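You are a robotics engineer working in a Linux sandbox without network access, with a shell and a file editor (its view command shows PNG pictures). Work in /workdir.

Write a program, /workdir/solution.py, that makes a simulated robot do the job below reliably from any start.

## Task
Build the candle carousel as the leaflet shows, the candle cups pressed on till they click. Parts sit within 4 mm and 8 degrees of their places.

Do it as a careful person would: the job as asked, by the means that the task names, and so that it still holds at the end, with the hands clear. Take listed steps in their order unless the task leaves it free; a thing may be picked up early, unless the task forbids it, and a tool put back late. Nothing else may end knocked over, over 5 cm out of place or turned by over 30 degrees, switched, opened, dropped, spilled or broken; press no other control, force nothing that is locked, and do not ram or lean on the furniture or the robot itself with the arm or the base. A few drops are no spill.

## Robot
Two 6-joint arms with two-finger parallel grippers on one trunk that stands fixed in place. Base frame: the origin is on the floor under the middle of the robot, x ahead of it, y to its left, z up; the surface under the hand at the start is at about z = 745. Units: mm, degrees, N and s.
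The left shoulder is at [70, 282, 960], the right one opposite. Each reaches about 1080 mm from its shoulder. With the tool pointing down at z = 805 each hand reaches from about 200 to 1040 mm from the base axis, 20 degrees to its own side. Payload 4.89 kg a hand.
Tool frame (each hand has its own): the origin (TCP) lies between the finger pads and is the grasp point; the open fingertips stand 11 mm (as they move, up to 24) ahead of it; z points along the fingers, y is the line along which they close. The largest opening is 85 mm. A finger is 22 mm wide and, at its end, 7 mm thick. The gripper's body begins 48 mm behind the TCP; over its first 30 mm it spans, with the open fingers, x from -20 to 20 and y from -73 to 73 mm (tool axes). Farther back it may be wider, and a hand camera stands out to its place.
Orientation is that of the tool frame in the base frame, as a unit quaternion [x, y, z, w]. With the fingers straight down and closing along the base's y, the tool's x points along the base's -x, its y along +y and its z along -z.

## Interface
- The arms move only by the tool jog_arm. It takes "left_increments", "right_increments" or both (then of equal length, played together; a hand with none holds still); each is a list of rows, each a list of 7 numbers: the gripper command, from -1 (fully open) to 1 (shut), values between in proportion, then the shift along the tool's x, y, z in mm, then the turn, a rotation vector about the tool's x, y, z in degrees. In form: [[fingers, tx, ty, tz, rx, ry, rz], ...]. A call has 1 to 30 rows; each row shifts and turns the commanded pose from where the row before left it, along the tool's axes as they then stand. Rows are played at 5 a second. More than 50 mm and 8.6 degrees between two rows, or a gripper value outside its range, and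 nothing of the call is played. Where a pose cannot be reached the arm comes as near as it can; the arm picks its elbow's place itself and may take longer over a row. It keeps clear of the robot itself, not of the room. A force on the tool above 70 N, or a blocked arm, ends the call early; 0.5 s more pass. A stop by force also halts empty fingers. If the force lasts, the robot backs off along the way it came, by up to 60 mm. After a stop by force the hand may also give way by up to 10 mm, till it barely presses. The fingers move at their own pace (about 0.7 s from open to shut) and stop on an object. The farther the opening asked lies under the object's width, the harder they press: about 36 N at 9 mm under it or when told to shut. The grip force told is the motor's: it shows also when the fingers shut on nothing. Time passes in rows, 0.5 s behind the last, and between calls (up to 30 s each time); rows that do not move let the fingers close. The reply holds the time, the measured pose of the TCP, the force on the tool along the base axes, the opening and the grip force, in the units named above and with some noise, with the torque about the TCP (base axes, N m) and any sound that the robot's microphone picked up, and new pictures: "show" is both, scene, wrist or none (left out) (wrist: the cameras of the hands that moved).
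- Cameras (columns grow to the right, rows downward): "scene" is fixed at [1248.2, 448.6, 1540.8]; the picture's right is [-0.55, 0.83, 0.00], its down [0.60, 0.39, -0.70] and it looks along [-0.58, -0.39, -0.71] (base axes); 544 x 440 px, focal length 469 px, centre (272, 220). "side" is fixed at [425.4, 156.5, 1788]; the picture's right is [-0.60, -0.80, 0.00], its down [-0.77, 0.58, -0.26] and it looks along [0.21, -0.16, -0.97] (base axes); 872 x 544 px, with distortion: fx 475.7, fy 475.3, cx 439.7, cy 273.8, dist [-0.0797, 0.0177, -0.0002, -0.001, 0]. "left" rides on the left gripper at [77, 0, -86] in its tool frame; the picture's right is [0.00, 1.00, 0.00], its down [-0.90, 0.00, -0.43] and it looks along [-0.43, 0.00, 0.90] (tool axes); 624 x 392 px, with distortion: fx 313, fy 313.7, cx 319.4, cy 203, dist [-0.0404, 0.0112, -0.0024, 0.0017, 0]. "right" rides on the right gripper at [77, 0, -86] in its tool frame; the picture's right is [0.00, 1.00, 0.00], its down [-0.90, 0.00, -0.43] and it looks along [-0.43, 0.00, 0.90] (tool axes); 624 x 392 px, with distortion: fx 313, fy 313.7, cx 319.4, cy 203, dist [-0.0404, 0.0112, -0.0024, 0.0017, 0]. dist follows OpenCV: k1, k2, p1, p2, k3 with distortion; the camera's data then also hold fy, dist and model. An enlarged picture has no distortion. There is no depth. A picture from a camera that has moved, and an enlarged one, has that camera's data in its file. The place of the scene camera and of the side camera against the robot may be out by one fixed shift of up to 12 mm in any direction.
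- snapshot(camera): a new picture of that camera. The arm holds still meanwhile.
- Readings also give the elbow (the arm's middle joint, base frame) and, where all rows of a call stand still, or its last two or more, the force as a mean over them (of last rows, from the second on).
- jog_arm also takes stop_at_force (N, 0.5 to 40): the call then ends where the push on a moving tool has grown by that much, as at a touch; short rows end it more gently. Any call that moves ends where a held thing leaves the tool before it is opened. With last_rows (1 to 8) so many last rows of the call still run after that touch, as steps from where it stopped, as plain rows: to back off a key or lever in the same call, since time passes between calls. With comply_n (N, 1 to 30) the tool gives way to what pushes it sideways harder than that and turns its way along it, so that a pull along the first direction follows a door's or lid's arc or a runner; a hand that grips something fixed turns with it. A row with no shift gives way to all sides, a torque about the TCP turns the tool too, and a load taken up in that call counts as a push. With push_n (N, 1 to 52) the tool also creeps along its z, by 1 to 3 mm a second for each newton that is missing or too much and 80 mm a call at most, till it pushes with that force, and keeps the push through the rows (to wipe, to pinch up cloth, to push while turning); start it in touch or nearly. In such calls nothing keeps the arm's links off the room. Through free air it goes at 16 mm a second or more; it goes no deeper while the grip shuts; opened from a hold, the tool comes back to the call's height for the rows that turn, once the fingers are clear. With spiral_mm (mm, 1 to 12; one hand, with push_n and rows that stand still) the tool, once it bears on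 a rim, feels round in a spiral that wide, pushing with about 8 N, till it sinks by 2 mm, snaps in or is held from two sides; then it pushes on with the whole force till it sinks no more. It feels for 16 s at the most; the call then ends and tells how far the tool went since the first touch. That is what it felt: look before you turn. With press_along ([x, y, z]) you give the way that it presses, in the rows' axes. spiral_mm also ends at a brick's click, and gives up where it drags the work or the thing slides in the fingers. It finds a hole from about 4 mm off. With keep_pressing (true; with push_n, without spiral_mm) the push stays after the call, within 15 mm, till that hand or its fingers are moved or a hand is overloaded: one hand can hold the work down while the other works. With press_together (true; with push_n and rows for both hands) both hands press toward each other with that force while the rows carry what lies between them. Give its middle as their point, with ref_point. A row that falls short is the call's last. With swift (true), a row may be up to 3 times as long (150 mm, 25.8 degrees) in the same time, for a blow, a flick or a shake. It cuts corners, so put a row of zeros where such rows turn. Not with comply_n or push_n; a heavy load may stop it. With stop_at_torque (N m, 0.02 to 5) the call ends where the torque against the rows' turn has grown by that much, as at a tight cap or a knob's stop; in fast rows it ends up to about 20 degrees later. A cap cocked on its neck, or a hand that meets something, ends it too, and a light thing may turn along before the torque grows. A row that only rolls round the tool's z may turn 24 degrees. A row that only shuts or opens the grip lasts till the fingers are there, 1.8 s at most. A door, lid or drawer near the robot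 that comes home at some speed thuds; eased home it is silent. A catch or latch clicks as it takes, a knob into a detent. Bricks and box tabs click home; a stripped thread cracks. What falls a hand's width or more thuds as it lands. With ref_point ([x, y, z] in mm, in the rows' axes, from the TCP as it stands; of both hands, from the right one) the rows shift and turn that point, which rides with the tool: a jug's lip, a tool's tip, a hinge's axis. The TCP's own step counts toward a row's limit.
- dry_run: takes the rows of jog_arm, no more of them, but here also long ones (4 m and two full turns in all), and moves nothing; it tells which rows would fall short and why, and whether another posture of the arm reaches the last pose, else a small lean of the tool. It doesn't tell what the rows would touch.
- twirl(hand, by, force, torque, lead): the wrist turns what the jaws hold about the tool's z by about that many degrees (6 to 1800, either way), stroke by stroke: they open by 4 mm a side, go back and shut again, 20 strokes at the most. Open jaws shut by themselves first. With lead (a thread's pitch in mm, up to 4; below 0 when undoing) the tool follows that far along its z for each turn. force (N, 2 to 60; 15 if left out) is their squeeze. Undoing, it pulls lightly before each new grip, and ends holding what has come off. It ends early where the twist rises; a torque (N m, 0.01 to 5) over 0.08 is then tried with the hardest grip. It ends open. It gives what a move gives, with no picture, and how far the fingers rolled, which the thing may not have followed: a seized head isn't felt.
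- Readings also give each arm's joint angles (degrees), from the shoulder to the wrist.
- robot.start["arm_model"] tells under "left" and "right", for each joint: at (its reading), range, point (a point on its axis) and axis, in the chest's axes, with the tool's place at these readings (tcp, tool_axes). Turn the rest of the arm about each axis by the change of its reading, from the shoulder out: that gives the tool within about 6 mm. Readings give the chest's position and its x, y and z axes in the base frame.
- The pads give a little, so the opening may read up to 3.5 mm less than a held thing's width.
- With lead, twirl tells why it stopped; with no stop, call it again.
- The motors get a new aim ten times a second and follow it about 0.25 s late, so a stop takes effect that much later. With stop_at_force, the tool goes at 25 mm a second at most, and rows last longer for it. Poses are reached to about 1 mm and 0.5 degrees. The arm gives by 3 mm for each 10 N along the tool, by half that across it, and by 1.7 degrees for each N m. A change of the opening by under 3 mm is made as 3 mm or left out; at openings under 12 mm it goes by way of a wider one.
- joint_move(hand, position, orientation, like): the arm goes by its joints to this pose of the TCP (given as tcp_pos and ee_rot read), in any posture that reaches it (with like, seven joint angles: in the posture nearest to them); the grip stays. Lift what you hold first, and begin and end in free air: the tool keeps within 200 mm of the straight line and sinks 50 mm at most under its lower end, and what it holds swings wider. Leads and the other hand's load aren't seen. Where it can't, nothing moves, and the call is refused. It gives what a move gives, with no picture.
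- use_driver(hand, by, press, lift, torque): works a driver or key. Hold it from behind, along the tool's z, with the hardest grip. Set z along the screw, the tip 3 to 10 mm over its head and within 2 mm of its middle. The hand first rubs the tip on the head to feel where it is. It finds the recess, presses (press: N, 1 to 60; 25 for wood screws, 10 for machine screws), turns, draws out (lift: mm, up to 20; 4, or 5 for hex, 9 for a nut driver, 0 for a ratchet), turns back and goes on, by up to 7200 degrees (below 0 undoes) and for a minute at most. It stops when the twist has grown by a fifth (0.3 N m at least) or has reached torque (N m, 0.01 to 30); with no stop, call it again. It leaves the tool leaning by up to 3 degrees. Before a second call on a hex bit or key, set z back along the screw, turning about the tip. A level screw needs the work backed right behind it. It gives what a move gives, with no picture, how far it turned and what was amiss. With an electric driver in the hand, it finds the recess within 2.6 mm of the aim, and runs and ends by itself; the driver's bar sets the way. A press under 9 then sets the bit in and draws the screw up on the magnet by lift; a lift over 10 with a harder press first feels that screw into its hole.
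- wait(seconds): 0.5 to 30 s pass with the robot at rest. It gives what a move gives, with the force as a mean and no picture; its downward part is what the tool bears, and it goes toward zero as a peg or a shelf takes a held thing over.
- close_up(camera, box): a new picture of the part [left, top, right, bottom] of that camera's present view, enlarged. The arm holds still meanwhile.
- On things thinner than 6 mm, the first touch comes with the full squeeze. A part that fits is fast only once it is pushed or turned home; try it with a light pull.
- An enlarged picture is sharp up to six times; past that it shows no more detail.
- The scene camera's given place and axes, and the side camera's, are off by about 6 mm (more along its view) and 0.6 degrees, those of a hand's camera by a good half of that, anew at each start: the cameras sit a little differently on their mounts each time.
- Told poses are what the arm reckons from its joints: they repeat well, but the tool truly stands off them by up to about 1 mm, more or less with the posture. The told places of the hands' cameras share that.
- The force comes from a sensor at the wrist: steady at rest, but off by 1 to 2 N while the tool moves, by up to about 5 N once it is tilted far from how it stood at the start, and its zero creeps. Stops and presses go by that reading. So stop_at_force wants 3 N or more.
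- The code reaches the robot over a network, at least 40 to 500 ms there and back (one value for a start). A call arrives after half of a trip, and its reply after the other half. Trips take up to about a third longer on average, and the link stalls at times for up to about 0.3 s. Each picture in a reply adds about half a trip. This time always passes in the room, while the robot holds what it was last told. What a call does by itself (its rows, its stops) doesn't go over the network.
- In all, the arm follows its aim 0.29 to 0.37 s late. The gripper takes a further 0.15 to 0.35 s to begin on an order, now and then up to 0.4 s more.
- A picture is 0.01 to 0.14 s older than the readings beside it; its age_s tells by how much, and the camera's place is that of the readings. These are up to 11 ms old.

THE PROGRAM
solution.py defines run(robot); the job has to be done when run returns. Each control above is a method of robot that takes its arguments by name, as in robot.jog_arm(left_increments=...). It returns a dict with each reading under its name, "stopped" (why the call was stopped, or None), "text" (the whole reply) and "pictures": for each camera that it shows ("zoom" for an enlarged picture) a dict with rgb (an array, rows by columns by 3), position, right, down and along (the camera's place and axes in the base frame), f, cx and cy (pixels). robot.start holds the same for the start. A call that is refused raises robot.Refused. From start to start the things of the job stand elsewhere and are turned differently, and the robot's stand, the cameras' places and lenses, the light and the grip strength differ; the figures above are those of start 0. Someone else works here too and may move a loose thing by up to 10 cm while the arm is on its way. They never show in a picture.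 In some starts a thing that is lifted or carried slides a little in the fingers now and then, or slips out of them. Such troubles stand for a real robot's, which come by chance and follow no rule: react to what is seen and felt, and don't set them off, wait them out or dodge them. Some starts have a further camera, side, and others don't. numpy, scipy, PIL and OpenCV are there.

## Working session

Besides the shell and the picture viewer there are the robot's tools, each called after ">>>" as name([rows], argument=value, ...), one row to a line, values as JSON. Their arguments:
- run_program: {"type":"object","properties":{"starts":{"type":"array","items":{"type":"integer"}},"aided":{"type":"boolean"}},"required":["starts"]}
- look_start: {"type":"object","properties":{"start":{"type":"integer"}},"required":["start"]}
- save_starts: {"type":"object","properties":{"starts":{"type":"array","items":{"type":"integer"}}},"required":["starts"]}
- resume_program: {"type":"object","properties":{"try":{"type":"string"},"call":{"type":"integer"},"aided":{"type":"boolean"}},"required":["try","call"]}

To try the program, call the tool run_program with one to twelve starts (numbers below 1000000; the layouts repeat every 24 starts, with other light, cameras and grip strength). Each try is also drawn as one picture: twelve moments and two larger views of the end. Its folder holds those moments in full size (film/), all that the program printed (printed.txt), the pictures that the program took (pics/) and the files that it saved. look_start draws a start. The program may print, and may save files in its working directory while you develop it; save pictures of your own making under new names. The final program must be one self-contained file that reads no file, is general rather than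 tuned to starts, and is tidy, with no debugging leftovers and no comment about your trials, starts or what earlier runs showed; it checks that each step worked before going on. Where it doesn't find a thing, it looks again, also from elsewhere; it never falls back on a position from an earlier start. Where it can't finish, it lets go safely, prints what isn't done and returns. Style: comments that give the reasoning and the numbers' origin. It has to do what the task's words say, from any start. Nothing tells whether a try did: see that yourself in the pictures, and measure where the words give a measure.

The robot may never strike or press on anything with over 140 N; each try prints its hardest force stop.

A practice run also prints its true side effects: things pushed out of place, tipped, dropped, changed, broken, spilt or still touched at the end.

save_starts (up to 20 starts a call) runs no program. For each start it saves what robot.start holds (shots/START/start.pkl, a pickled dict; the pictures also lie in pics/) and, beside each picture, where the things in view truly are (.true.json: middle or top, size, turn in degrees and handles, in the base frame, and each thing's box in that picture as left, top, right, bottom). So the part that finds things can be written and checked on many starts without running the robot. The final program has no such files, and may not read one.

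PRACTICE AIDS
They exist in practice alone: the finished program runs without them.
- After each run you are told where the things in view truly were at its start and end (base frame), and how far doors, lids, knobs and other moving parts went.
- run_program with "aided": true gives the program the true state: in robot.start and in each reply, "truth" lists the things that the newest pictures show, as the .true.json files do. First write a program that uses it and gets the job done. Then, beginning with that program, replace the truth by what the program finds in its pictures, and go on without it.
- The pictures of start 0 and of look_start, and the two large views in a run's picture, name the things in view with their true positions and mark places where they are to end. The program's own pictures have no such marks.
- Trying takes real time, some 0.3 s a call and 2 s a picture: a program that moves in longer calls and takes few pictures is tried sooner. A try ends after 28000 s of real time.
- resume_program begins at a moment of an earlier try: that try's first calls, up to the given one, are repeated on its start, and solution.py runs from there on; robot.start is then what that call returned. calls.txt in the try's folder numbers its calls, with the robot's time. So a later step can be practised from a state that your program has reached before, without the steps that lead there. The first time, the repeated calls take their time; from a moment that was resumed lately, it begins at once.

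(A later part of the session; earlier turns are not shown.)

```bash
cd /workdir; cat src/j_bench.py
```

```text
# ---------------------------------------------------------------------------------------------
# Looking round the bench, and keeping the room's model true to it.
# ---------------------------------------------------------------------------------------------

# In the leaflet's order: what each kind goes on, its seats there, and how far it slides to get home.
SEATS = {"cup": ("base", [shift(ring(PIN_CIRCLE, a, BASE_TOP)) for a in (0, 120, 240)], 6),
         "spindle": ("base", [shift(BASE_TOP * Z)], BUSH_TOP - BASE_TOP),
         "turntable": ("spindle", [shift(COLLAR_TOP * Z) @ turn(Z, 60)], 140 - COLLAR_TOP),
         "tree": ("turntable", [shift(ring(PEG_CIRCLE, a, 6)) for a in (0, 120, 240)], 9),
         "candle": ("cup", [shift(9 * Z)], 12),
         "hub": ("spindle", [shift(122 * Z) @ turn(Z, 30)], 18),
         "vane": ("hub", [turn(Z, a) @ shift([TAB_CIRCLE, 0, 6]) for a in range(0, 360, 60)], 12),
         "finial": ("hub", [shift(24 * Z)], 8)}
WORKTOP = np.array([(-195, -530), (260, 500)])  # where parts can lie within reach, in the mat's frame


class Impasse(Exception):
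    """The job cannot be finished."""


def seat_pose(kind, parent, seat):
    return parent.pose @ SEATS[kind][1][seat]


def first_sight(robot, arms):
    """The mat's pose from the first pictures; failing that, from new ones with the hands higher and tipped outward."""
    pictures = robot.start["pictures"]
    for _ in range(3):
        views = {name: whole_view(picture) for name, picture in pictures.items()}
        mat = find_mat(list(views.values()))
        if mat is not None:
            return fit(MAT + BASE.placed(BASE_ON_MAT), mat, [views[arm.name] for arm in arms],
                       belief((10, 10, 1), (0.1, 0.1, 1.5)), 15)
        for arm in arms:
            arm.go(shift(40 * Z) @ arm.aim @ turn(Y, -8))
            arm.rest = arm.at
        pictures = {name: robot.snapshot(camera=name)["pictures"][name] for name in pictures}
    raise Impasse("the mat with the kit is nowhere to be seen")


class Bench:
    """Only one arm is out over the mat at a time; the other one waits, drawn back."""

    def __init__(self, robot):
        self.arms = [Arm(robot, name) for name in ("left", "right")]
        self.room = Room(self.arms, first_sight(robot, self.arms))
        self.base = self.room.base
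        self.ready, self.active = [], None  # the arms whose cameras are calibrated, and the one that is out
        self.random = np.random.default_rng(2)

    # Getting about

    def travel(self, arm, goal, opening=None):
        """Takes the tool through free air to the goal. Tells whether there was a way.

        The fingers are set only there: where the way begins, the spindle may still stand between their links.
        """
        arm.withdraw()
        start, path = arm.aim, self.room.route(arm, goal)
        if path and not arm.jog(path):
            row = int(np.argmin([norm(t[:3, 3] - arm.at[:3, 3]) for t in path]))
            arm.way_out = [start, start, *path][row]  # two rows back along the way it came
            arm.balked.append(goal)
            raise Setback(f"the {arm.name} arm was stopped on its way", arm.at[:3, 3])
        if path and opening not in (None, arm.asked):
            arm.grip(opening)
        return bool(path)

    def enter(self, arm, tool, way, height, opening=None):
        """Goes to free air along `way` from a tool pose, and from there in to that height over it."""
        self.use(arm)
        arm.balked.append(tool)  # until it has got there
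        if not self.travel(arm, shift(way) @ tool, opening):
            raise Setback(f"the {arm.name} arm finds no way")
        arm.way_out = arm.aim
        if norm(way) > height and not arm.creep(shift(height * unit(way)) @ tool):
            raise Setback("something is in the hand's way", tool[:3, 3])
        arm.balked.pop()

    def park(self, arm):
        toward = heading(self.room.mat[:3, 3] - arm.kin.shoulder)
        for reach, part, height in itertools.product((370, 430, 500), (0.3, 0.6, 1), (1080, 1020)):
            place = arm.kin.shoulder * [1, 1, 0] + ring(reach, part * toward, height)
            if self.travel(arm, shift(place) @ leaning(0, 0, part * toward), 0):
                break
        arm.rest = arm.at

    def use(self, arm):
        if self.active not in (None, arm):
            self.park(self.active)
        self.active = arm

    def arm_for(self, point, loyalty=80.0):
        """The nearer arm; the one that is out stays at work unless it is that much farther off."""
        if self.active and self.active.held:
            return self.active
        return min(self.ready, key=lambda arm: norm(point - arm.kin.shoulder) - loyalty * (arm is self.active))

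    def views_of(self, arm, points, count, but=(), turns=None, **options):
        """Pictures of these points from different sides."""
        self.use(arm)
        arm.withdraw()
        toward = heading(points.mean(0) - arm.kin.shoulder)
        turns = turns or [leaning(toward, tilt, toward) for tilt in (10, 0, 30)]
        tools = self.room.outlooks(arm, points, turns, count, but, **options)
        tools.sort(key=lambda tool: norm(tool[:3, 3] - arm.aim[:3, 3]))
        return [arm.look(points) for tool in tools if self.travel(arm, tool)]

    # Getting started

    def feel(self, arm, base):
        """The base's pose with its height as a fingertip finds it, and how sure that height is.

        Pictures alone leave a doubt of about 1 mm between the base's height and the camera's.
        """
        toward = heading(base[:3, 3] - arm.kin.shoulder)
        tool = shift(base[:3, 3] + ring(-40, toward, BASE_TOP + fingertip(0))) @ leaning(0, 0, toward)
        way, gap = self.room.shaft(arm, shift(15 * Z) @ tool, Z, 0, self.room.things())
        if gap >= TIGHTEST:
            self.enter(arm, tool, way + 15 * Z, 5, 0)
            if not arm.creep(shift(-5 * Z) @ tool, 3, 1) and abs(arm.at[2, 3] - tool[2, 3]) < 3:
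                return shift((arm.at[2, 3] - tool[2, 3]) * Z) @ base, 0.1
        return base, 3

    def calibrate(self, arm):
        """Learns how a hand's camera sits, with the hand turned and tipped every way over the base."""
        toward, views = heading(self.base.centre - arm.kin.shoulder), []
        for tilt, roll in ((30, 0), (10, 90), (15, 170), (0, 0), (10, -90), (30, -110)):
            views += self.views_of(arm, self.base.outline(9), 1, [self.base], [leaning(toward, tilt, toward - roll)])
        if len(views) < 3:
            return
        mount, base = fit_mount(self.base.pose, 3, views)
        if support(BASE, base, views) < 0.55:
            self.find_base(views)
            return
        mount, base = fit_mount(*self.feel(arm, base), views)
        if not self.ready:
            self.base.pose = base
            self.room.lay_out(shift((base[2, 3] - self.room.mat[2, 3]) * Z) @ self.room.mat)
        arm.mount, arm.tint = mount, mat_tint(views, self.room.mat, self.room.blockers())
        if norm(self.base.pose[:3, 3] - base[:3, 3]) < 3:  # Any more than that, and the base has been moved.
            arm.bias = self.base.pose[:3, 3] - base[:3, 3]
        else:
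            self.base.pose = base
        self.ready.append(arm)

    def get_bearings(self):
        for arm in self.arms:
            self.park(arm)
        for arm in self.arms * 2:
            if arm not in self.ready and norm(self.base.centre - arm.kin.shoulder) < 1060:
                self.calibrate(arm)
        if not self.ready:
            raise Impasse("no hand camera gets a clear view of the base")
        mat = self.room.mat
        behind = move(mat, corners(np.linspace(180, 400, 3), np.linspace(-300, 300, 5), (0, 220)))
        for arm in self.ready[::-1]:
            toward = heading(behind.mean(0) - arm.kin.shoulder)
            turns = [leaning(toward, tilt, heading(mat[:3, 0])) for tilt in (30, 15)]
            leaflet = find_leaflet(self.views_of(arm, behind, 3, turns=turns, distances=(450, 550)), mat)
            if leaflet:
                self.room.leaflet = leaflet
                break
        views = self.sweep()
        whole = join([MAT] + [shape.placed(t) for shape, t in FIXTURES])
        self.room.lay_out(fit(whole, mat, views, belief((5, 5, 0.02), (0.01, 0.01, 1)), 8, [(BASE, self.base.pose)]))
        # The spindle has too little colour to be found by it, so its holder is the first place to look.
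        self.room.parts.append(Thing("spindle", SHAPES["spindle"], self.room.mat @ FIXTURES[-1][1]))
        self.review(views, *WORKTOP, self.room.parts[-1])
        if not self.missing().get("spindle"):
            self.room.clutter = SHAPES["candle"].high[2] + 6

    # Loose parts

    def loose(self, kind=None):
        return [p for p in self.room.parts if p is not self.base and not p.parent and kind in (None, p.kind)]

    def missing(self):
        """How many of each kind are unaccounted for."""
        known = [p.kind for p in self.room.parts] + [arm.held[0].kind for arm in self.arms if arm.held]
        return {kind: n - known.count(kind) for kind, n in KIT.items() if n > known.count(kind)}

    def sweep(self, jitter=0.0):
        """Pictures of the whole worktop, two of each of twelve overlapping tiles."""
        mat, views = self.room.mat, []
        tile = np.array(corners(np.linspace(-85, 85, 4), np.linspace(-140, 140, 4), (0, 30)))
        tiles = [move(mat, tile + [x, y, 0] + jitter * self.random.uniform(-1, 1, 3) * [1, 1, 0])
                 for y in (-390, -140, 110, 360) for x in (-130, 10, 150)]
        for arm in sorted(self.ready, key=lambda arm: arm is not self.active):
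            for points in tiles:
                if self.arm_for(points.mean(0), 0) is arm:
                    toward = heading(points.mean(0) - arm.kin.shoulder)
                    turns = [leaning(toward, tilt, heading(mat[:3, 0])) for tilt in (0, 15, 30)]
                    views += self.views_of(arm, points, 2, turns=turns, distances=(300, 380))
        return views

    def review(self, views, low, high, doubted=None):
        """Brings the loose parts up to date with the views, and looks for missing ones in a box of the mat's frame.

        A part is struck off if its colour has gone; the doubted one is unless its edges are confirmed too.
        """
        loose = self.loose()
        finder = Finder(self.room, views, loose)
        for part in loose:
            best = finder.best_views(part.centre)
            clear = [view for view in best if view.sees(part.outline(), finder.known).mean() > 0.8]
            if len(clear) >= 2 or part is doubted:
                seen = max(finder.sightings([(part.kind, part.pose)], best), key=lambda s: s.score)
                if seen:
                    part.pose = seen.pose
                elif part is doubted or finder.judge(part.kind, part.pose, clear).colour < 0.15:
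                    self.room.strike(part)
        if self.missing():
            found = Finder(self.room, views).find(self.missing(), low, high)
            self.room.parts += [Thing(seen.kind, SHAPES[seen.kind], seen.pose) for seen in found]
        for part in self.loose():
            self.adopt(part)

    def scan(self, point, radius, doubted=None):
        """Looks over the worktop round a point."""
        local = move(inv(self.room.mat), point)
        middle = np.clip(local[:2], *WORKTOP)
        low, high = np.clip([middle - radius, middle + radius], *WORKTOP)
        points = move(self.room.mat, corners(*np.linspace(low, high, 3).T, (0, np.clip(local[2], 20, 150))))
        self.review(self.views_of(self.arm_for(point), points, 3), low, high, doubted)

    def search(self, kind):
        """Looks for a missing part all over the worktop, and then closely wherever its colour shows."""
        views = self.sweep(40)
        self.review(views, *WORKTOP)
        if kind == "spindle":  # Upright in its holder or in the bush, it shows no colour of its own.
            for t in (self.room.fixtures[-1].pose, seat_pose(kind, self.base, 0)):
                if kind in self.missing():
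                    self.room.parts.append(Thing(kind, SHAPES[kind], t))
                    self.scan(self.room.parts[-1].centre, 40, self.room.parts[-1])
        for seed in list(itertools.islice(Finder(self.room, views).seeds(TELLING_PAINT[kind], *WORKTOP), 5)):
            if kind in self.missing():
                self.scan(seed, 25 + 1.5 * SHAPES[kind].radius)

    # The carousel

    def free_seats(self, kind):
        on, seats, _ = SEATS[kind]
        return [(parent, seat) for parent in self.room.parts for seat in range(len(seats))
                if parent.kind == on and (parent.parent or parent is self.base)
                and not any((p.kind, p.parent, p.seat) == (kind, parent, seat) for p in self.room.parts)]

    def mount(self, part, parent, seat):
        """Enters a part as being in its seat. Only a disc keeps the turn that it was seen to have."""
        part.parent, part.seat = parent, seat
        if part.kind not in PEG_PERIOD:
            self.room.set_pose(part, seat_pose(part.kind, parent, seat))

    @staticmethod
    def sits(kind, t, seat):
        """Whether a part at this pose is home, well within the 4 mm and 8 degrees asked for.

        A disc that is level at the right height can only be on the spindle, whose own place is harder to measure.
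        """
        miss = inv(seat) @ t
        askew = np.degrees(norm(rotvec(miss))) if kind == "vane" else angle_between(miss[:3, 2], Z)
        return abs(miss[2, 3]) < 2.2 and norm(miss[:2, 3]) < (10 if kind in PEG_PERIOD else 3.5) and askew < 6.5

    def adopt(self, part):
        """A loose part that is seen in a free seat belongs to the carousel."""
        for parent, seat in self.free_seats(part.kind):
            if self.sits(part.kind, part.pose, seat_pose(part.kind, parent, seat)):
                self.mount(part, parent, seat)

    def follow(self, thing, views, reach=3.0):
        """Measures anew where a piece of the carousel is: the base slides, the spindle leans and the discs spin."""
        fixed = [p for p in self.room.parts if p.parent is thing and "spindle" not in (p.kind, thing.kind)]
        shape = join([thing.shape] + [p.shape.placed(inv(thing.pose) @ p.pose) for p in fixed])
        blockers = self.room.blockers(thing, *fixed)
        guess, prior = thing.pose, belief((3, 3, 0.02), (0.01, 0.01, 3))
        if thing.parent:
            guess, prior = seat_pose(thing.kind, thing.parent, thing.seat), belief((2, 2, 0.4), (1, 1, 3))
            guess = guess @ turn(Z, heading((inv(guess) @ thing.pose)[:3, 0]))
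        starts = [thing.pose]
        if thing.kind == "spindle":  # With 1.1 degrees of play in the bush, its tip can sway by its own width.
            starts += [guess @ turn(ring(1, a), 1.1) for a in range(0, 360, 60)]
        t = max((fit(shape, guess, views, prior, reach, blockers, np.zeros(3), start) for start in starts),
                key=lambda t: support(shape, t, views, blockers))
        if thing.kind in PEG_PERIOD or reach > 3:
            half = 180 if fixed else PEG_PERIOD.get(thing.kind, 120) // 2
            spin = max(range(-half, half, 3),
                       key=lambda a: support(shape, t @ turn(Z, a), views[:2], blockers, 1.2) - abs(a) / 5000)
            t = fit(shape, guess @ turn(Z, spin), views, prior, 2, blockers, np.zeros(3), t @ turn(Z, spin))
        if support(shape, t, views, blockers) < 0.45:
            return False
        if thing.kind == "spindle":  # The discs on it are measured better by themselves.
            thing.pose = t
        else:
            self.room.set_pose(thing, t)
        return True

    def find_base(self, views):
        """Finds the base by its colour after it has been moved, by up to 100 mm or a little more."""
        steps = np.arange(-126, 127, 6)
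        poses = np.array([shift(self.room.mat[:3, :2] @ xy) for xy in corners(steps, steps)]) @ self.base.pose
        finder = Finder(self.room, views, [p for p in self.room.parts if p is self.base or p.parent])
        before = self.base.pose
        self.room.set_pose(self.base, poses[finder.colour(BASE, poses, views)[0].argmax()])
        if not self.follow(self.base, views, 8):
            self.room.set_pose(self.base, before)

    def seated(self, part, views):
        """Whether the views show a part in its seat."""
        if part.kind in ("spindle", *PEG_PERIOD):
            self.follow(part, views)
        seen = Finder(self.room, views, [part]).refine(part.kind, part.pose, views, 2)
        return seen.edges > 0.4 and self.sits(part.kind, seen.pose, seat_pose(part.kind, part.parent, part.seat))

    def verify(self, part):
        """Looks closely at a part that ought to be in its seat. If it is not, it counts as loose or as missing."""
        parent, arm, views = part.parent, self.arm_for(part.centre), []
        both = part.outline(12) if parent is self.base else np.vstack([part.outline(), parent.outline()])
        for points, count, but in ((both, 2, [part, parent]), (part.outline(15), 3, [part])):
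            views += self.views_of(arm, points, count, but)
            self.follow(parent, views)
            if self.seated(part, views):
                return True
        part.parent = part.seat = None
        self.scan(part.centre, 60, part)
        return part.parent is not None

    def inspect(self):
        """Goes over the whole carousel. Tells whether all its parts are still in their seats."""
        built = [p for p in self.room.parts if p.parent]
        points = np.vstack([p.outline() for p in [self.base, *built]])
        views = self.views_of(self.arm_for(self.base.centre), points, 4, [self.base, *built])
        if not self.follow(self.base, views):
            self.find_base(views)
        for disc in (p for p in built if p.kind in PEG_PERIOD):
            self.follow(disc, views)
        # From the top down: what bears a seated part is in its own seat, though little of it may show.
        # A cup that has clicked stays on.
        sound = True
        for part in sorted(built, key=lambda p: -list(SEATS).index(p.kind)):
            if part.kind != "cup" and not any(p.parent is part for p in self.room.parts):
                sound &= self.seated(part, views) or self.verify(part)
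        return sound
```

```bash
cd /workdir; cat src/k_job.py; cat dev/trace.py; cat dev/t73.py
```

```text
# ---------------------------------------------------------------------------------------------
# Building.
# ---------------------------------------------------------------------------------------------

GIVE = 0.3  # mm that the arm gives along the tool for each newton

# The ways to put a part down for a new grasp: first those that leave it right side up, then those that leave
# it on its side, as half a turn takes two goes. A vane rolled by -50 to 35 degrees settles right side up;
# so do a cup, a finial and a disc that lean by much less than the 55, 38 and 80 degrees at which they would tip over.
LAY_BY_RESTS = {"cup": [[np.eye(4), turn(Y, 25)], [RESTS["cup"][3]]], "spindle": [RESTS["spindle"][1:]],
                "finial": [[np.eye(4), turn(Y, 20)]], **{disc: [[np.eye(4), turn(Y, 30)]] for disc in PEG_PERIOD},
                "vane": [[RESTS["vane"][0], *(turn(X, roll) for roll in (0, -48, 30))],
                         [turn(X, roll) for roll in (-90, 90, -108, 104)]]}


class Job(Bench):
    def lacking(self):
        """The kinds that are not yet all in the carousel, in the leaflet's order, with how many are not."""
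        built = [p.kind for p in self.room.parts if p.parent]
        return {kind: KIT[kind] - built.count(kind) for kind in SEATS if built.count(kind) < KIT[kind]}

    def seat_targets(self, kind):
        """The free seats, their poses and their costs. Far seats go first, as fewer grasps reach them."""
        seats = self.free_seats(kind)
        poses = [seat_pose(kind, *seat) for seat in seats]
        ranges = np.array([min(norm(t[:3, 3] - arm.kin.shoulder) for arm in self.ready) for t in poses])
        return seats, poses, (ranges.max() - ranges) / 60

    def lay_by_targets(self, part, *others):
        """Sets of poses to put a part down in, with costs and the drop allowed; last come those that don't right it."""
        for rests in LAY_BY_RESTS.get(part.kind, [[np.eye(4)]]) + [[pose(t[:3, :3])] for t in (part.pose, *others)]:
            poses, penalties = lay_bys(self.room, part, rests, self.random)
            if poses:
                yield poses, penalties, 12 if part.kind == "vane" or rests[0][2, 2] < 1 else 0

    def plan(self, part):
        """(arm, stance for taking, stance for putting): to a seat if some grasp serves for that, or to a lay-by."""
        arm = self.arm_for(part.centre)
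        handicaps = {other: 1.5 * (other is not arm) for other in self.ready}
        if part.kind not in (*PEG_PERIOD, "vane"):
            part.pose = part.pose @ turn(Z, heading(part.pose[2, :3]))  # so that one spin has the fingers close level
        # A cup is pressed on hard, and under that load a leaning arm would give way sideways.
        options = [g for g in grasps(part.kind) if part.kind != "cup" or g.pitch < 20]
        plan = plan_move(self.room, part, options, handicaps, *self.seat_targets(part.kind)[1:])
        part.regrasp = not plan
        if part.regrasp:
            rough = [g for other in self.ready for g in rough_grasps(self.room, other, part, self.random)]
            options = grasps(part.kind) + rough
            plans = (plan_move(self.room, part, options, handicaps, *targets) for targets in self.lay_by_targets(part))
            plan = next(filter(None, plans), None)
        return plan

    def fetch(self, kind):
        """Takes up one more part of a kind, with a grasp that can seat it if there is one."""
        for first in (True, False, False, False):
            if kind in self.missing() and (first or not self.loose(kind)):
                self.search(kind)
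        if kind not in self.lacking():  # It has turned up in its seat.
            return
        if not self.loose(kind):
            raise Impasse(f"a {kind} is nowhere to be found")
        # First what lies on the carousel, and then what the arm that is out can take.
        part = min(self.loose(kind), key=lambda p: (p.tries, norm(p.centre - self.base.centre) > 100,
                                                    self.arm_for(p.centre) is not self.active, -p.centre[2]))
        part.tries += 1
        arm, was = self.arm_for(part.centre), part.centre
        local = move(inv(self.room.mat), was)
        views = self.views_of(arm, part.outline(22), 3, [part])
        self.review(views, local - 60, local + 60, part)
        near = [p for p in self.loose(kind) if p is part or norm(p.centre - was) < 30]
        if not near:
            raise Setback(f"a {kind} is no longer where it was", was)
        part = min(near, key=lambda p: norm(p.centre - was))
        plan = self.plan(part)
        if plan:
            self.pick(plan[0], part, plan[1])
        elif part.tries > 1:  # By now any neighbour of its kind that can be taken has gone.
            self.shove(part)
            raise Setback(f"a {kind} lay where no grasp gets at it", part.centre)

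    def shove(self, part):
        """Pushes a part out of a tight place, with too little force to harm what it may meet."""
        plan = plan_shove(self.room, sorted(self.ready, key=lambda arm: arm is not self.active), part, self.random)
        if plan:
            arm, tool, way, stroke = plan
            self.enter(arm, tool, way, 0, 0)
            self.room.strike(part)
            arm.creep(shift(stroke) @ tool, 5, 2)
            arm.creep(tool)

    def pick(self, arm, part, stance):
        grasp, blockers = stance.grasp, self.room.blockers(part)
        part.pose = stance.tool @ grasp.hold
        self.enter(arm, stance.tool, stance.retreat, 35, grasp.opening)
        # A last look: the part may have been moved, and from here the arm's own errors cancel.
        view = arm.look(part.outline(8))
        t = fit(part.shape, part.pose, [view], belief(0.6, 1), 2, blockers)
        in_view = len(visible_edges(part.shape, t, view, blockers)[0]) > 30
        if in_view and support(part.shape, t, [view], blockers) < 0.35:
            self.room.strike(part)
            raise Setback(f"a {part.kind} is no longer where it was", part.centre)
        tool = t @ inv(grasp.hold)
        arm.creep(tool, 6, 4)
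        short = (inv(arm.at) @ tool)[:3, 3]
        if norm(short) > (2.5 if part.tries < 2 else 4):  # A shallower hold will do rather than none.
            grasp.cost += 0.5  # so that another grasp gets its turn
            raise Setback("something is in the fingers' way", part.centre)
        arm.grip(0)
        if not grasp.narrowest < arm.opening < grasp.width + 2:
            grasp.cost += 0.5
            arm.grip(grasp.opening)
            raise Setback(f"the fingers have not shut squarely on a {part.kind}", part.centre)
        self.room.parts.remove(part)
        part.tries = 0
        hold = shift(short * [1, 0, 1]) @ grasp.hold  # The fingers have centred it.
        if grasp.rough:
            hold = squared(part.kind, hold, grasp.width, arm.opening)
        arm.held, arm.grasp, arm.narrowest = (part, hold), grasp, grasp.narrowest
        self.lift(arm, shift(stance.lift) @ tool)
        self.check_hold(arm)

    def lift(self, arm, top):
        """Raises a part into free air. Near the table's edge it goes slantwise toward the mat, if there is room."""
        arm.way_out = top
        if self.room.from_edge(top[:3, 3]) < 75:
            clear = shift((MAT_THICKNESS + 5) * Z) @ arm.aim
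            for slant in (1.5, 0.7):
                way, gap = self.room.shaft(arm, clear, unit(Z + slant * self.room.mat[:3, 0]), arm.opening,
                                           self.room.things(), arm.held, least=4)
                if gap > 0 and arm.creep(clear, 15):
                    arm.way_out = shift(way) @ clear
                    break
        arm.withdraw()

    def check_hold(self, arm, also=np.zeros((0, 3))):
        """Measures how the part lies in the fingers. Gives the picture, which shows the points in `also` too."""
        part, hold = arm.held
        view = arm.look(np.vstack([move(arm.at @ hold, 1.1 * part.shape.corners), also]))
        shape, tool = part.shape, view.tool
        view.blockers = [(fingers(round(arm.opening) - 2), tool)]  # Edges that graze a pad show poorly.
        pads = np.array([0, 0, fingertip(arm.opening) - 7])
        guess, pivot = tool @ hold, move(inv(hold), pads)
        if part.kind in PEG_PERIOD:  # A disc rolls a little as the pads close on its boss.
            rolled = [guess @ turn(Z, a) for a in sorted(range(-20, 21, 2), key=abs)]
            guess = max(rolled, key=lambda t: support(shape, t, [view]))
        # Between the pads a part can slide in their plane and turn about the line of closing, and little else.
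        # One picture tells little along its line of sight, so the plainer story wins unless it fits clearly worse.
        plumb = tool @ turn(Y, -np.degrees(np.arctan2(tool[2, 0], -tool[2, 2])))
        firm, sagged = belief((0.7, 0.5, 0.7), 1, tool), belief((0.7, 0.5, 5), 1, plumb)
        swung = belief((3, 0.5, 5), (1.5, 15, 1.5), plumb)
        poses = [fit(shape, guess, [view], prior, reach, pivot=pivot)
                 for prior, reach in ((firm, 2), (sagged, 5), (swung, 5))]
        scores = [support(shape, t, [view], slack=0.35) for t in poses]
        if max(scores) < 0.6:
            starts = [tool @ shift([x, 0, z]) @ turn_about(pads, Y, a) @ hold
                      for x, z, a in corners(range(-9, 10, 3), range(-6, 16, 3), range(-30, 31, 10))]
            start = max(starts, key=lambda t: support(shape, t, [view], slack=1.5))
            poses.append(fit(shape, guess, [view], swung, 3, pivot=pivot, start=start))
            scores.append(support(shape, poses[-1], [view], slack=0.35))
        t = poses[int(np.argmax(np.maximum(scores, 0.42) + [0.13, 0.09, 0, 0][:len(scores)]))]
        arm.held = (part, inv(tool) @ t)
        view.blockers.append((shape, t))
        return view

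    def stance_for(self, arm, *targets):
        """The best way to have the part in the hand at one of the targets, or None.

        The hold has been measured by now, so the gaps that were planned for its errors may be used up.
        """
        part, hold = arm.held
        grasp = Grasp(hold, arm.grasp.width, arm.grasp.opening)
        result = cheapest([Stances(self.room, arm, part, [grasp], *targets, least=0.2)])
        return result and result[1][0]

    def let_go(self, arm, stance):
        """Opens the fingers, once the arm no longer presses, and takes the hand away."""
        if arm.force[2] > 3:
            arm.go(shift(GIVE * (arm.force[2] - 1.5) * Z) @ arm.aim)
        (part, hold), arm.held = arm.held, None
        part.pose, part.tries = arm.at @ hold, 0
        self.room.parts.append(part)
        arm.grip(stance.grasp.opening)
        arm.way_out = shift(stance.retreat) @ arm.aim

    def put_down(self, arm):
        """Puts the part in the hand down on a free spot of the mat."""
        part, hold = arm.held
        stances = (self.stance_for(arm, *targets) for targets in self.lay_by_targets(part, DOWN @ hold))
        stance = next(filter(None, stances), None)
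        if not stance:
            raise Impasse(f"there is no place to put a {part.kind} down")
        self.enter(arm, stance.tool, stance.lift, 25)
        if part.tries < 3:
            part.tries += 1
            self.check_hold(arm)
        tool = stance.tool @ stance.grasp.hold @ inv(arm.held[1])
        if not stance.allows(self.room, arm, tool):
            return
        if arm.creep(shift(5 * Z) @ tool, 5):
            arm.creep(shift(-1.5 * Z) @ tool, 4, 1.5)
        self.let_go(arm, stance)
        arm.withdraw()

    def insert(self, arm):
        """Seats the part in the hand."""
        part = arm.held[0]
        part.tries += 1
        seats, poses, penalties = self.seat_targets(part.kind)
        stance = part.tries <= 4 and self.stance_for(arm, poses, penalties)
        if not stance:
            arm.grasp.cost += 1  # so that another grasp gets its turn
            part.regrasp, part.tries = True, 0
            return
        parent, seat = seats[stance.target]
        depth = SEATS[part.kind][2]
        mouth = move(poses[stance.target], np.array(corners((-18, 18), (-18, 18), (depth - 12, depth + 4))))
        toward = heading(parent.centre - arm.kin.shoulder)
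        turns = [stance.tool] + [leaning(toward, tilt, toward) for tilt in (0, 25)]
        views = self.views_of(arm, np.vstack([parent.outline(5), mouth]), 2, [parent], turns)
        if not self.follow(parent, views):
            raise Setback(f"the {parent.kind} is not as it was", parent.centre)
        stance = self.stance_for(arm, [seat_pose(part.kind, parent, seat)])
        if not stance:
            return
        home = inv(parent.pose) @ stance.tool @ stance.grasp.hold
        self.enter(arm, stance.tool, stance.lift, depth + 14)
        self.follow(parent, views + [self.check_hold(arm, mouth)])
        home = parent.pose @ home
        if not (stance.allows(self.room, arm, home @ inv(arm.held[1])) and self.push_home(arm, home, depth)):
            return
        self.let_go(arm, stance)
        self.mount(part, parent, seat)
        arm.withdraw()
        if part.kind != "cup" and not self.verify(part):
            raise Setback(f"a {part.kind} has not stayed in its seat", part.centre)

    def push_home(self, arm, home, depth):
        """Slides the part in the hand to its pose `home` from `depth` mm above. Tells whether it got there."""
        def tool_at(height):
            return home @ shift(height * Z) @ inv(arm.held[1])

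        def height():
            return (inv(home) @ arm.at @ arm.held[1])[2, 3]

        # The chamfers take up about 2 mm. A repeated try aims a little to one side, another one each time.
        tries = arm.held[0].tries
        home = shift(ring(1.2 * (tries > 2), self.random.uniform(0, 360))) @ home
        if not arm.go(tool_at(depth + 10), stop_at_force=6) or not arm.creep(tool_at(depth + 2), 6, 3):
            return False
        if depth > 40 and arm.creep(tool_at(depth - 10), 6, 2):
            arm.creep(tool_at(10))  # Once threaded, a long way is gone faster.
        if arm.held[0].kind != "cup":
            for force in (5, 8, 12):
                arm.creep(tool_at(-5), force, 2)
                if height() < 1.5:
                    return True
            return False
        arm.creep(tool_at(-5), 5, 2)
        if height() > depth + 0.5:
            return False
        # A cup's catch holds it 3 to 5 mm high. Aiming below the seat loads the arm like a spring, up to about 60 N.
        for under in (3, 6, 9, 12, 14):
            arm.go(tool_at(-under), 2)
            clicked = "snap" in arm.text or "click" in arm.text
            if clicked or arm.stopped or arm.force[2] > 55:
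                break
        arm.go(tool_at(0), 3)
        if not clicked:
            self.check_hold(arm)
        return clicked or height() < 1.5

    def recover(self, setback):
        """Takes stock after a setback: first of the carousel, if that may have suffered, then of the loose parts."""
        if self.active:
            self.active.withdraw()
        if setback.near is not None:
            if self.room.from_axis(setback.near) < 170:
                self.inspect()
            self.scan(setback.near, 130)

    def build(self):
        """Each round does what comes next for the carousel as it is seen to be, so mishaps are made good."""
        self.get_bearings()
        setback, idle, fewest = None, 0, sum(KIT.values())
        while idle < 24:  # rounds since the carousel last grew; a part takes two, or four with a new grasp
            try:
                idle, lacking, last, setback = idle + 1, self.lacking(), setback, None
                if sum(lacking.values()) < fewest:
                    idle, fewest = 0, sum(lacking.values())
                    for arm in self.arms:
                        arm.balked.clear()
                due, held = next(iter(lacking), None), self.active.held
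                if last:
                    self.recover(last)
                elif held and (held[0].regrasp or held[0].kind != due):
                    self.put_down(self.active)
                elif held:
                    self.insert(self.active)
                elif due:
                    self.fetch(due)
                elif self.inspect():
                    return
            except Setback as trouble:
                setback = trouble
                print(f"Setback: {trouble}.")
        raise Impasse("the tries for the next part are used up")

    def finish(self):
        """Puts down what is still held and takes the hands clear."""
        arm = self.active
        for _ in range(4):
            try:
                while arm and arm.held:
                    self.put_down(arm)
                if arm:
                    self.park(arm)
                return
            except (Setback, Impasse):
                if arm.held and arm.way_out is None:  # Failing a free spot, straight down onto whatever is there.
                    top, arm.held = arm.aim, None
                    arm.creep(shift((self.room.mat[2, 3] - top[2, 3]) * Z) @ top, 4)
                    arm.grip(arm.grasp.opening)
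                    arm.way_out = top


def run(robot):
    job = None
    try:
        job = Job(robot)
        job.build()
        print("The carousel is built.")
    except (Impasse, Setback, robot.Refused) as reason:
        left = ", ".join(f"{n} x {kind}" for kind, n in (job.lacking() if job else KIT).items())
        print(f"Not done, as {reason}. Not in the carousel: {left}.")
    if job:
        job.finish()
# ---- development tracing (not part of the final program)
import pickle, time, traceback, resource
np.set_printoptions(precision=1,suppress=True,linewidth=200)
LOG=open('log.txt','w');T0=time.time();CLOCK=[0];DEPTH=[0];NV=[0]
def log(*a): print('%5.0f %4.0f'%(CLOCK[0],time.process_time()),' '*DEPTH[0],*a,file=LOG,flush=True)
def P(t): return f"{t[:3,3]}{np.degrees(rotvec(t))}"
def D(a,b): return offset(a,b)*[1,1,1,57.3,57.3,57.3]
def N(p): return f"{p.kind}{p.centre.round().astype(int)}t{angle_between(p.pose[:3,2],Z):.0f}"
def packv(v): return dict(jpg=cv2.imencode('.jpg',v.rgb,[cv2.IMWRITE_JPEG_QUALITY,95])[1],camera=v.camera,told=v.told,f=v.f,centre=v.centre,tool=v.tool,tint=v.tint,opening=getattr(v,'opening',0),held=getattr(v,'held',None))
def state(job):
    r=job.room;ix={id(p):k for k,p in enumerate(r.parts)}
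    return dict(mat=r.mat,leaflet=r.leaflet.corners,clutter=r.clutter,parts=[(p.kind,p.pose,ix.get(id(p.parent)),p.seat) for p in r.parts],
        arms=[dict(name=a.name,at=a.at,aim=a.aim,mount=a.mount,bias=a.bias,tint=a.tint,opening=a.opening,asked=a.asked,ready=a in job.ready,active=a is job.active,way_out=a.way_out,
        held=a.held and (a.held[0].kind,a.held[1],a.grasp.width,a.grasp.opening,a.held[0].pose)) for a in job.arms],regrasp=bool(job.active and job.active.held and job.active.held[0].regrasp))
def dump(tag,job,views=(),**k):
    NV[0]+=1;pickle.dump(dict(tag=tag,state=state(job),views=[packv(v) for v in views],**k),open('d%03d_%s.pkl'%(NV[0],tag),'wb'));return 'd%03d'%NV[0]
def patch(cls,name):
    def deco(f):
        old=getattr(cls,name)
        def new(*a,**k): return f(old,*a,**k)
        setattr(cls,name,new)
    return deco
def nest(cls,name,desc=lambda *a,**k:''):
    @patch(cls,name)
    def _(old,*a,**k):
        log('>',name,desc(*a,**k));DEPTH[0]+=1
        try: return old(*a,**k)
        except (Setback,Impasse) as e:
            if not getattr(e,'told',0): e.told=1;log('!!',type(e).__name__,e)
            raise
        finally: DEPTH[0]-=1
NCALL=[0]
@patch(Arm,'read')
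def _(old,a,reply):
    old(a,reply);CLOCK[0]=reply.get('clock',0)
    extra=[l[:110] for l in a.text.split('\n') if not l.startswith(('left_','right_','chest','clock','left joints','right joints','stops so','hardest','head pan')) and l.strip() and 'as was asked' not in l]
    if extra and CLOCK[0]>0: log('   TEXT',' / '.join(extra))
@patch(Arm,'look')
def _(old,a,points=None):
    v=old(a,points);v.opening=a.opening;v.held=a.held and (a.held[0].kind,a.held[1]);return v
@patch(Arm,'creep')
def _(old,a,goal,force=8.,step=5.):
    r=old(a,goal,force,step)
    if not r or step<5: log('creep',force,r,'off',D(a.at,goal),'F',a.force,'w',a.opening)
    return r
@patch(Arm,'go')
def _(old,a,goal,step=40.,**k):
    r=old(a,goal,step,**k)
    if step<5 and not k: log('go',r,'off',D(a.at,goal)[:3],'F',a.force,'w',a.opening)
    return r
@patch(Bench,'travel')
def _(old,j,arm,goal,opening=None):
    r=old(j,arm,goal,opening)
    if not r: log('no route',arm.name,P(arm.aim),'->',P(goal),dump('route',j,goal=goal,opening=opening))
    return r
@patch(Bench,'views_of')
def _(old,j,arm,points,count,*a,**k):
    r=old(j,arm,points,count,*a,**k)
    if len(r)<count: log('views',len(r),'of',count)
    return r
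@patch(Bench,'calibrate')
def _(old,j,arm):
    old(j,arm);log('calibrated',arm.name,arm in j.ready,P(arm.mount),'bias',arm.bias,'base',P(j.base.pose))
@patch(Bench,'review')
def _(old,j,views,low,high,doubted=None):
    before={p:(N(p),p.pose) for p in j.loose()};d=dump('review',j,views,low=low,high=high,doubted=doubted and j.room.parts.index(doubted));old(j,views,low,high,doubted)
    log('review',d,len(views),'gone',[v[0] for p,v in before.items() if p not in j.room.parts],'new',[N(p) for p in j.room.parts if p not in before and not p.parent and p is not j.base],
        'moved',[(N(p),D(p.pose,v[1]).round().tolist()) for p,v in before.items() if p in j.room.parts and np.max(np.abs(D(p.pose,v[1]))/[1,1,1,2,2,2])>2.5],'missing',j.missing())
@patch(Bench,'follow')
def _(old,j,thing,views,reach=3.):
    t=thing.pose;r=old(j,thing,views,reach)
    log('follow',thing.kind,r,D(thing.pose,t),'yaw %.0f'%heading((inv(j.base.pose)@thing.pose)[:3,0]),'' if r else dump('follow',j,views,thing=j.room.parts.index(thing)));return r
_sits=Bench.sits
def sits_(kind,t,seat):
    r=_sits(kind,t,seat)
    if norm(t[:3,3]-seat[:3,3])<15: log('sits',kind,r,P(inv(seat)@t))
    return r
Bench.sits=staticmethod(sits_)
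@patch(Job,'check_hold')
def _(old,j,arm,*a):
    h=arm.held[1];v=old(j,arm,*a);w=View.__new__(View);w.__dict__={**v.__dict__,'blockers':v.blockers[:1]};p=arm.held[0]
    log('hold',D(arm.held[1],h),'sup %.2f'%support(p.shape,v.tool@arm.held[1],[w],slack=.35),'w',arm.opening,dump('hold',j,[v],was=h));return v
_plan=plan_move
def plan_move(room,part,options,handicaps,targets,*more):
    t=time.process_time();r=_plan(room,part,options,handicaps,targets,*more)
    if r:
        g=r[1].grasp;log('plan',N(part),r[0].name,'ROUGH'*g.rough,'close',inv(g.hold)[:3,1],'dir',inv(g.hold)[:3,2],'cost %.1f'%g.cost,'tip',move(inv(g.hold),[0,0,fingertip(g.width)]),'w %.1f'%g.width,g.opening,'tilts %.0f %.0f'%tuple(angle_between(s.tool[:3,2],-Z) for s in r[1:]),'target',r[2].target,'of',len(targets),'%.1fs'%(time.process_time()-t))
    else: log('NO PLAN',N(part),len(targets),'%.1fs'%(time.process_time()-t))
    return r
_shove=plan_shove
def plan_shove(room,arms,part,random):
    t=time.process_time();p=_shove(room,arms,part,random)
    log('shove plan',p and (p[0].name,move(p[1],fingertip(0)*Z)-part.centre,p[1][:3,2],p[3]),'%.1fs'%(time.process_time()-t));return p
_rsu=right_side_up
def right_side_up(t,views,blockers):
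    r=_rsu(t,views,blockers)
    if np.dot(r[:3,2],t[:3,2])<0: log('flip',t[:3,3],'to tilt %.0f'%angle_between(r[:3,2],Z))
    return r
nest(Job,'fetch',lambda j,k:k+' '+dump('fetch',j)+' call %d'%NCALL[0]);nest(Job,'insert',lambda j,a:a.name+' '+dump('insert',j)+' call %d'%NCALL[0]);nest(Job,'put_down',lambda j,a:dump('put',j)+' call %d'%NCALL[0])
nest(Job,'shove',lambda j,p:N(p)+' '+dump('shove',j));nest(Job,'recover',lambda j,s:str(s));nest(Bench,'inspect');nest(Bench,'search',lambda j,k:k);nest(Bench,'scan',lambda j,p,r,d=None:f'{p} {r}');nest(Bench,'get_bearings');nest(Bench,'find_base');nest(Job,'finish')
@patch(Bench,'verify')
def _(old,j,part):
    r=old(j,part);log('verified' if r else 'NOT VERIFIED',N(part));return r
class Counting:
    def __init__(s,r): s.r=r;s.start=r.start;s.Refused=r.Refused
    def __getattr__(s,k):
        f=getattr(s.r,k)
        def g(*a,**kw): NCALL[0]+=1;return f(*a,**kw)
        return g
_run=run
def run(robot):
    pickle.dump({k:v for k,v in robot.start.items() if k in ('arm_model','chest position','chest axes')},open('start.pkl','wb'))
    try: _run(Counting(robot))
    except Exception: log(traceback.format_exc());print(traceback.format_exc()[-600:])
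    log('END real %.0f'%(time.time()-T0),'MB',resource.getrusage(resource.RUSAGE_SELF).ru_maxrss//1024)
from t69 import *
import t67
def load2(f):
    for name,tilt,t,vs,near in pickle.load(open('/workdir/tmp/'+f,'rb')):
        yield name,tilt,t,[unview(v) for v in vs],[(ALL[k],tt) for k,tt in near]
OUT=[(7.55, 5.2), (53.9, 16.9), (56.8, 16.6), (59.3, 15.1), (63.3, 8.9), (65.3, 2.9)]
t67.BLADE=hull("beige", [p for x, y in OUT for p in corners([x], (-y, y), (-0.72, 0.72))])
t67.BLOCK=box("beige", (-7.55, 7.55), (-5.58, 5.58), (-0.03, 15.03))
EV=vane(7.5,4.1,2.1)
def odds(t,views,blockers,rot=1,reach=.9,xmax=99,flat=True,r0=.6):
    o,info,prior=0.0,0.0,belief(1,rot)
    for view in views:
        own=fit(EV,t,[view],prior,r0,blockers)
        e,w=visible_edges(EV,own,view,blockers);pivot=move(own,EV.middle);b=e[:,0]>7.6
        if flat: w=np.ones(len(w))
        (h1,g1),(h2,g2)=[edge_terms(e[k],w[k],own,view,reach,pivot) for k in (b&(e[:,0]<xmax),~b)]
        K=inv(h1+h2+prior);step=K@(g1+g2+prior@offset(t,own,EV.middle));z=np.r_[own[:3,2],0,0,0]
        o+=(g1-h1@step)@z;info+=z@(h1-h1@K@h1)@z
    return o,info
if __name__=='__main__':
    C=[c for c in load2(sys.argv[1]) if not 70<c[1]<110]
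    for kw in [{},dict(flat=False),dict(xmax=35),dict(rot=2),dict(rot=.5),dict(reach=1.2),dict(reach=.6),dict(xmax=35,rot=.5)]:
        r=np.array([[*odds(*c[2:],**kw),c[1]] for c in C]);up=r[:,2]<90;m=r[up,0];e=m/(r[up,1]+1e-6)
        print(kw,'odds pct',np.percentile(m,[0,1,5,25,50,90]),'est %.2f sd %.2f'%(np.median(e),np.std(e[r[up,1]>10])),'info',np.percentile(r[up,1],[5,50,90]),'flipped',r[~up,0],flush=True)
```

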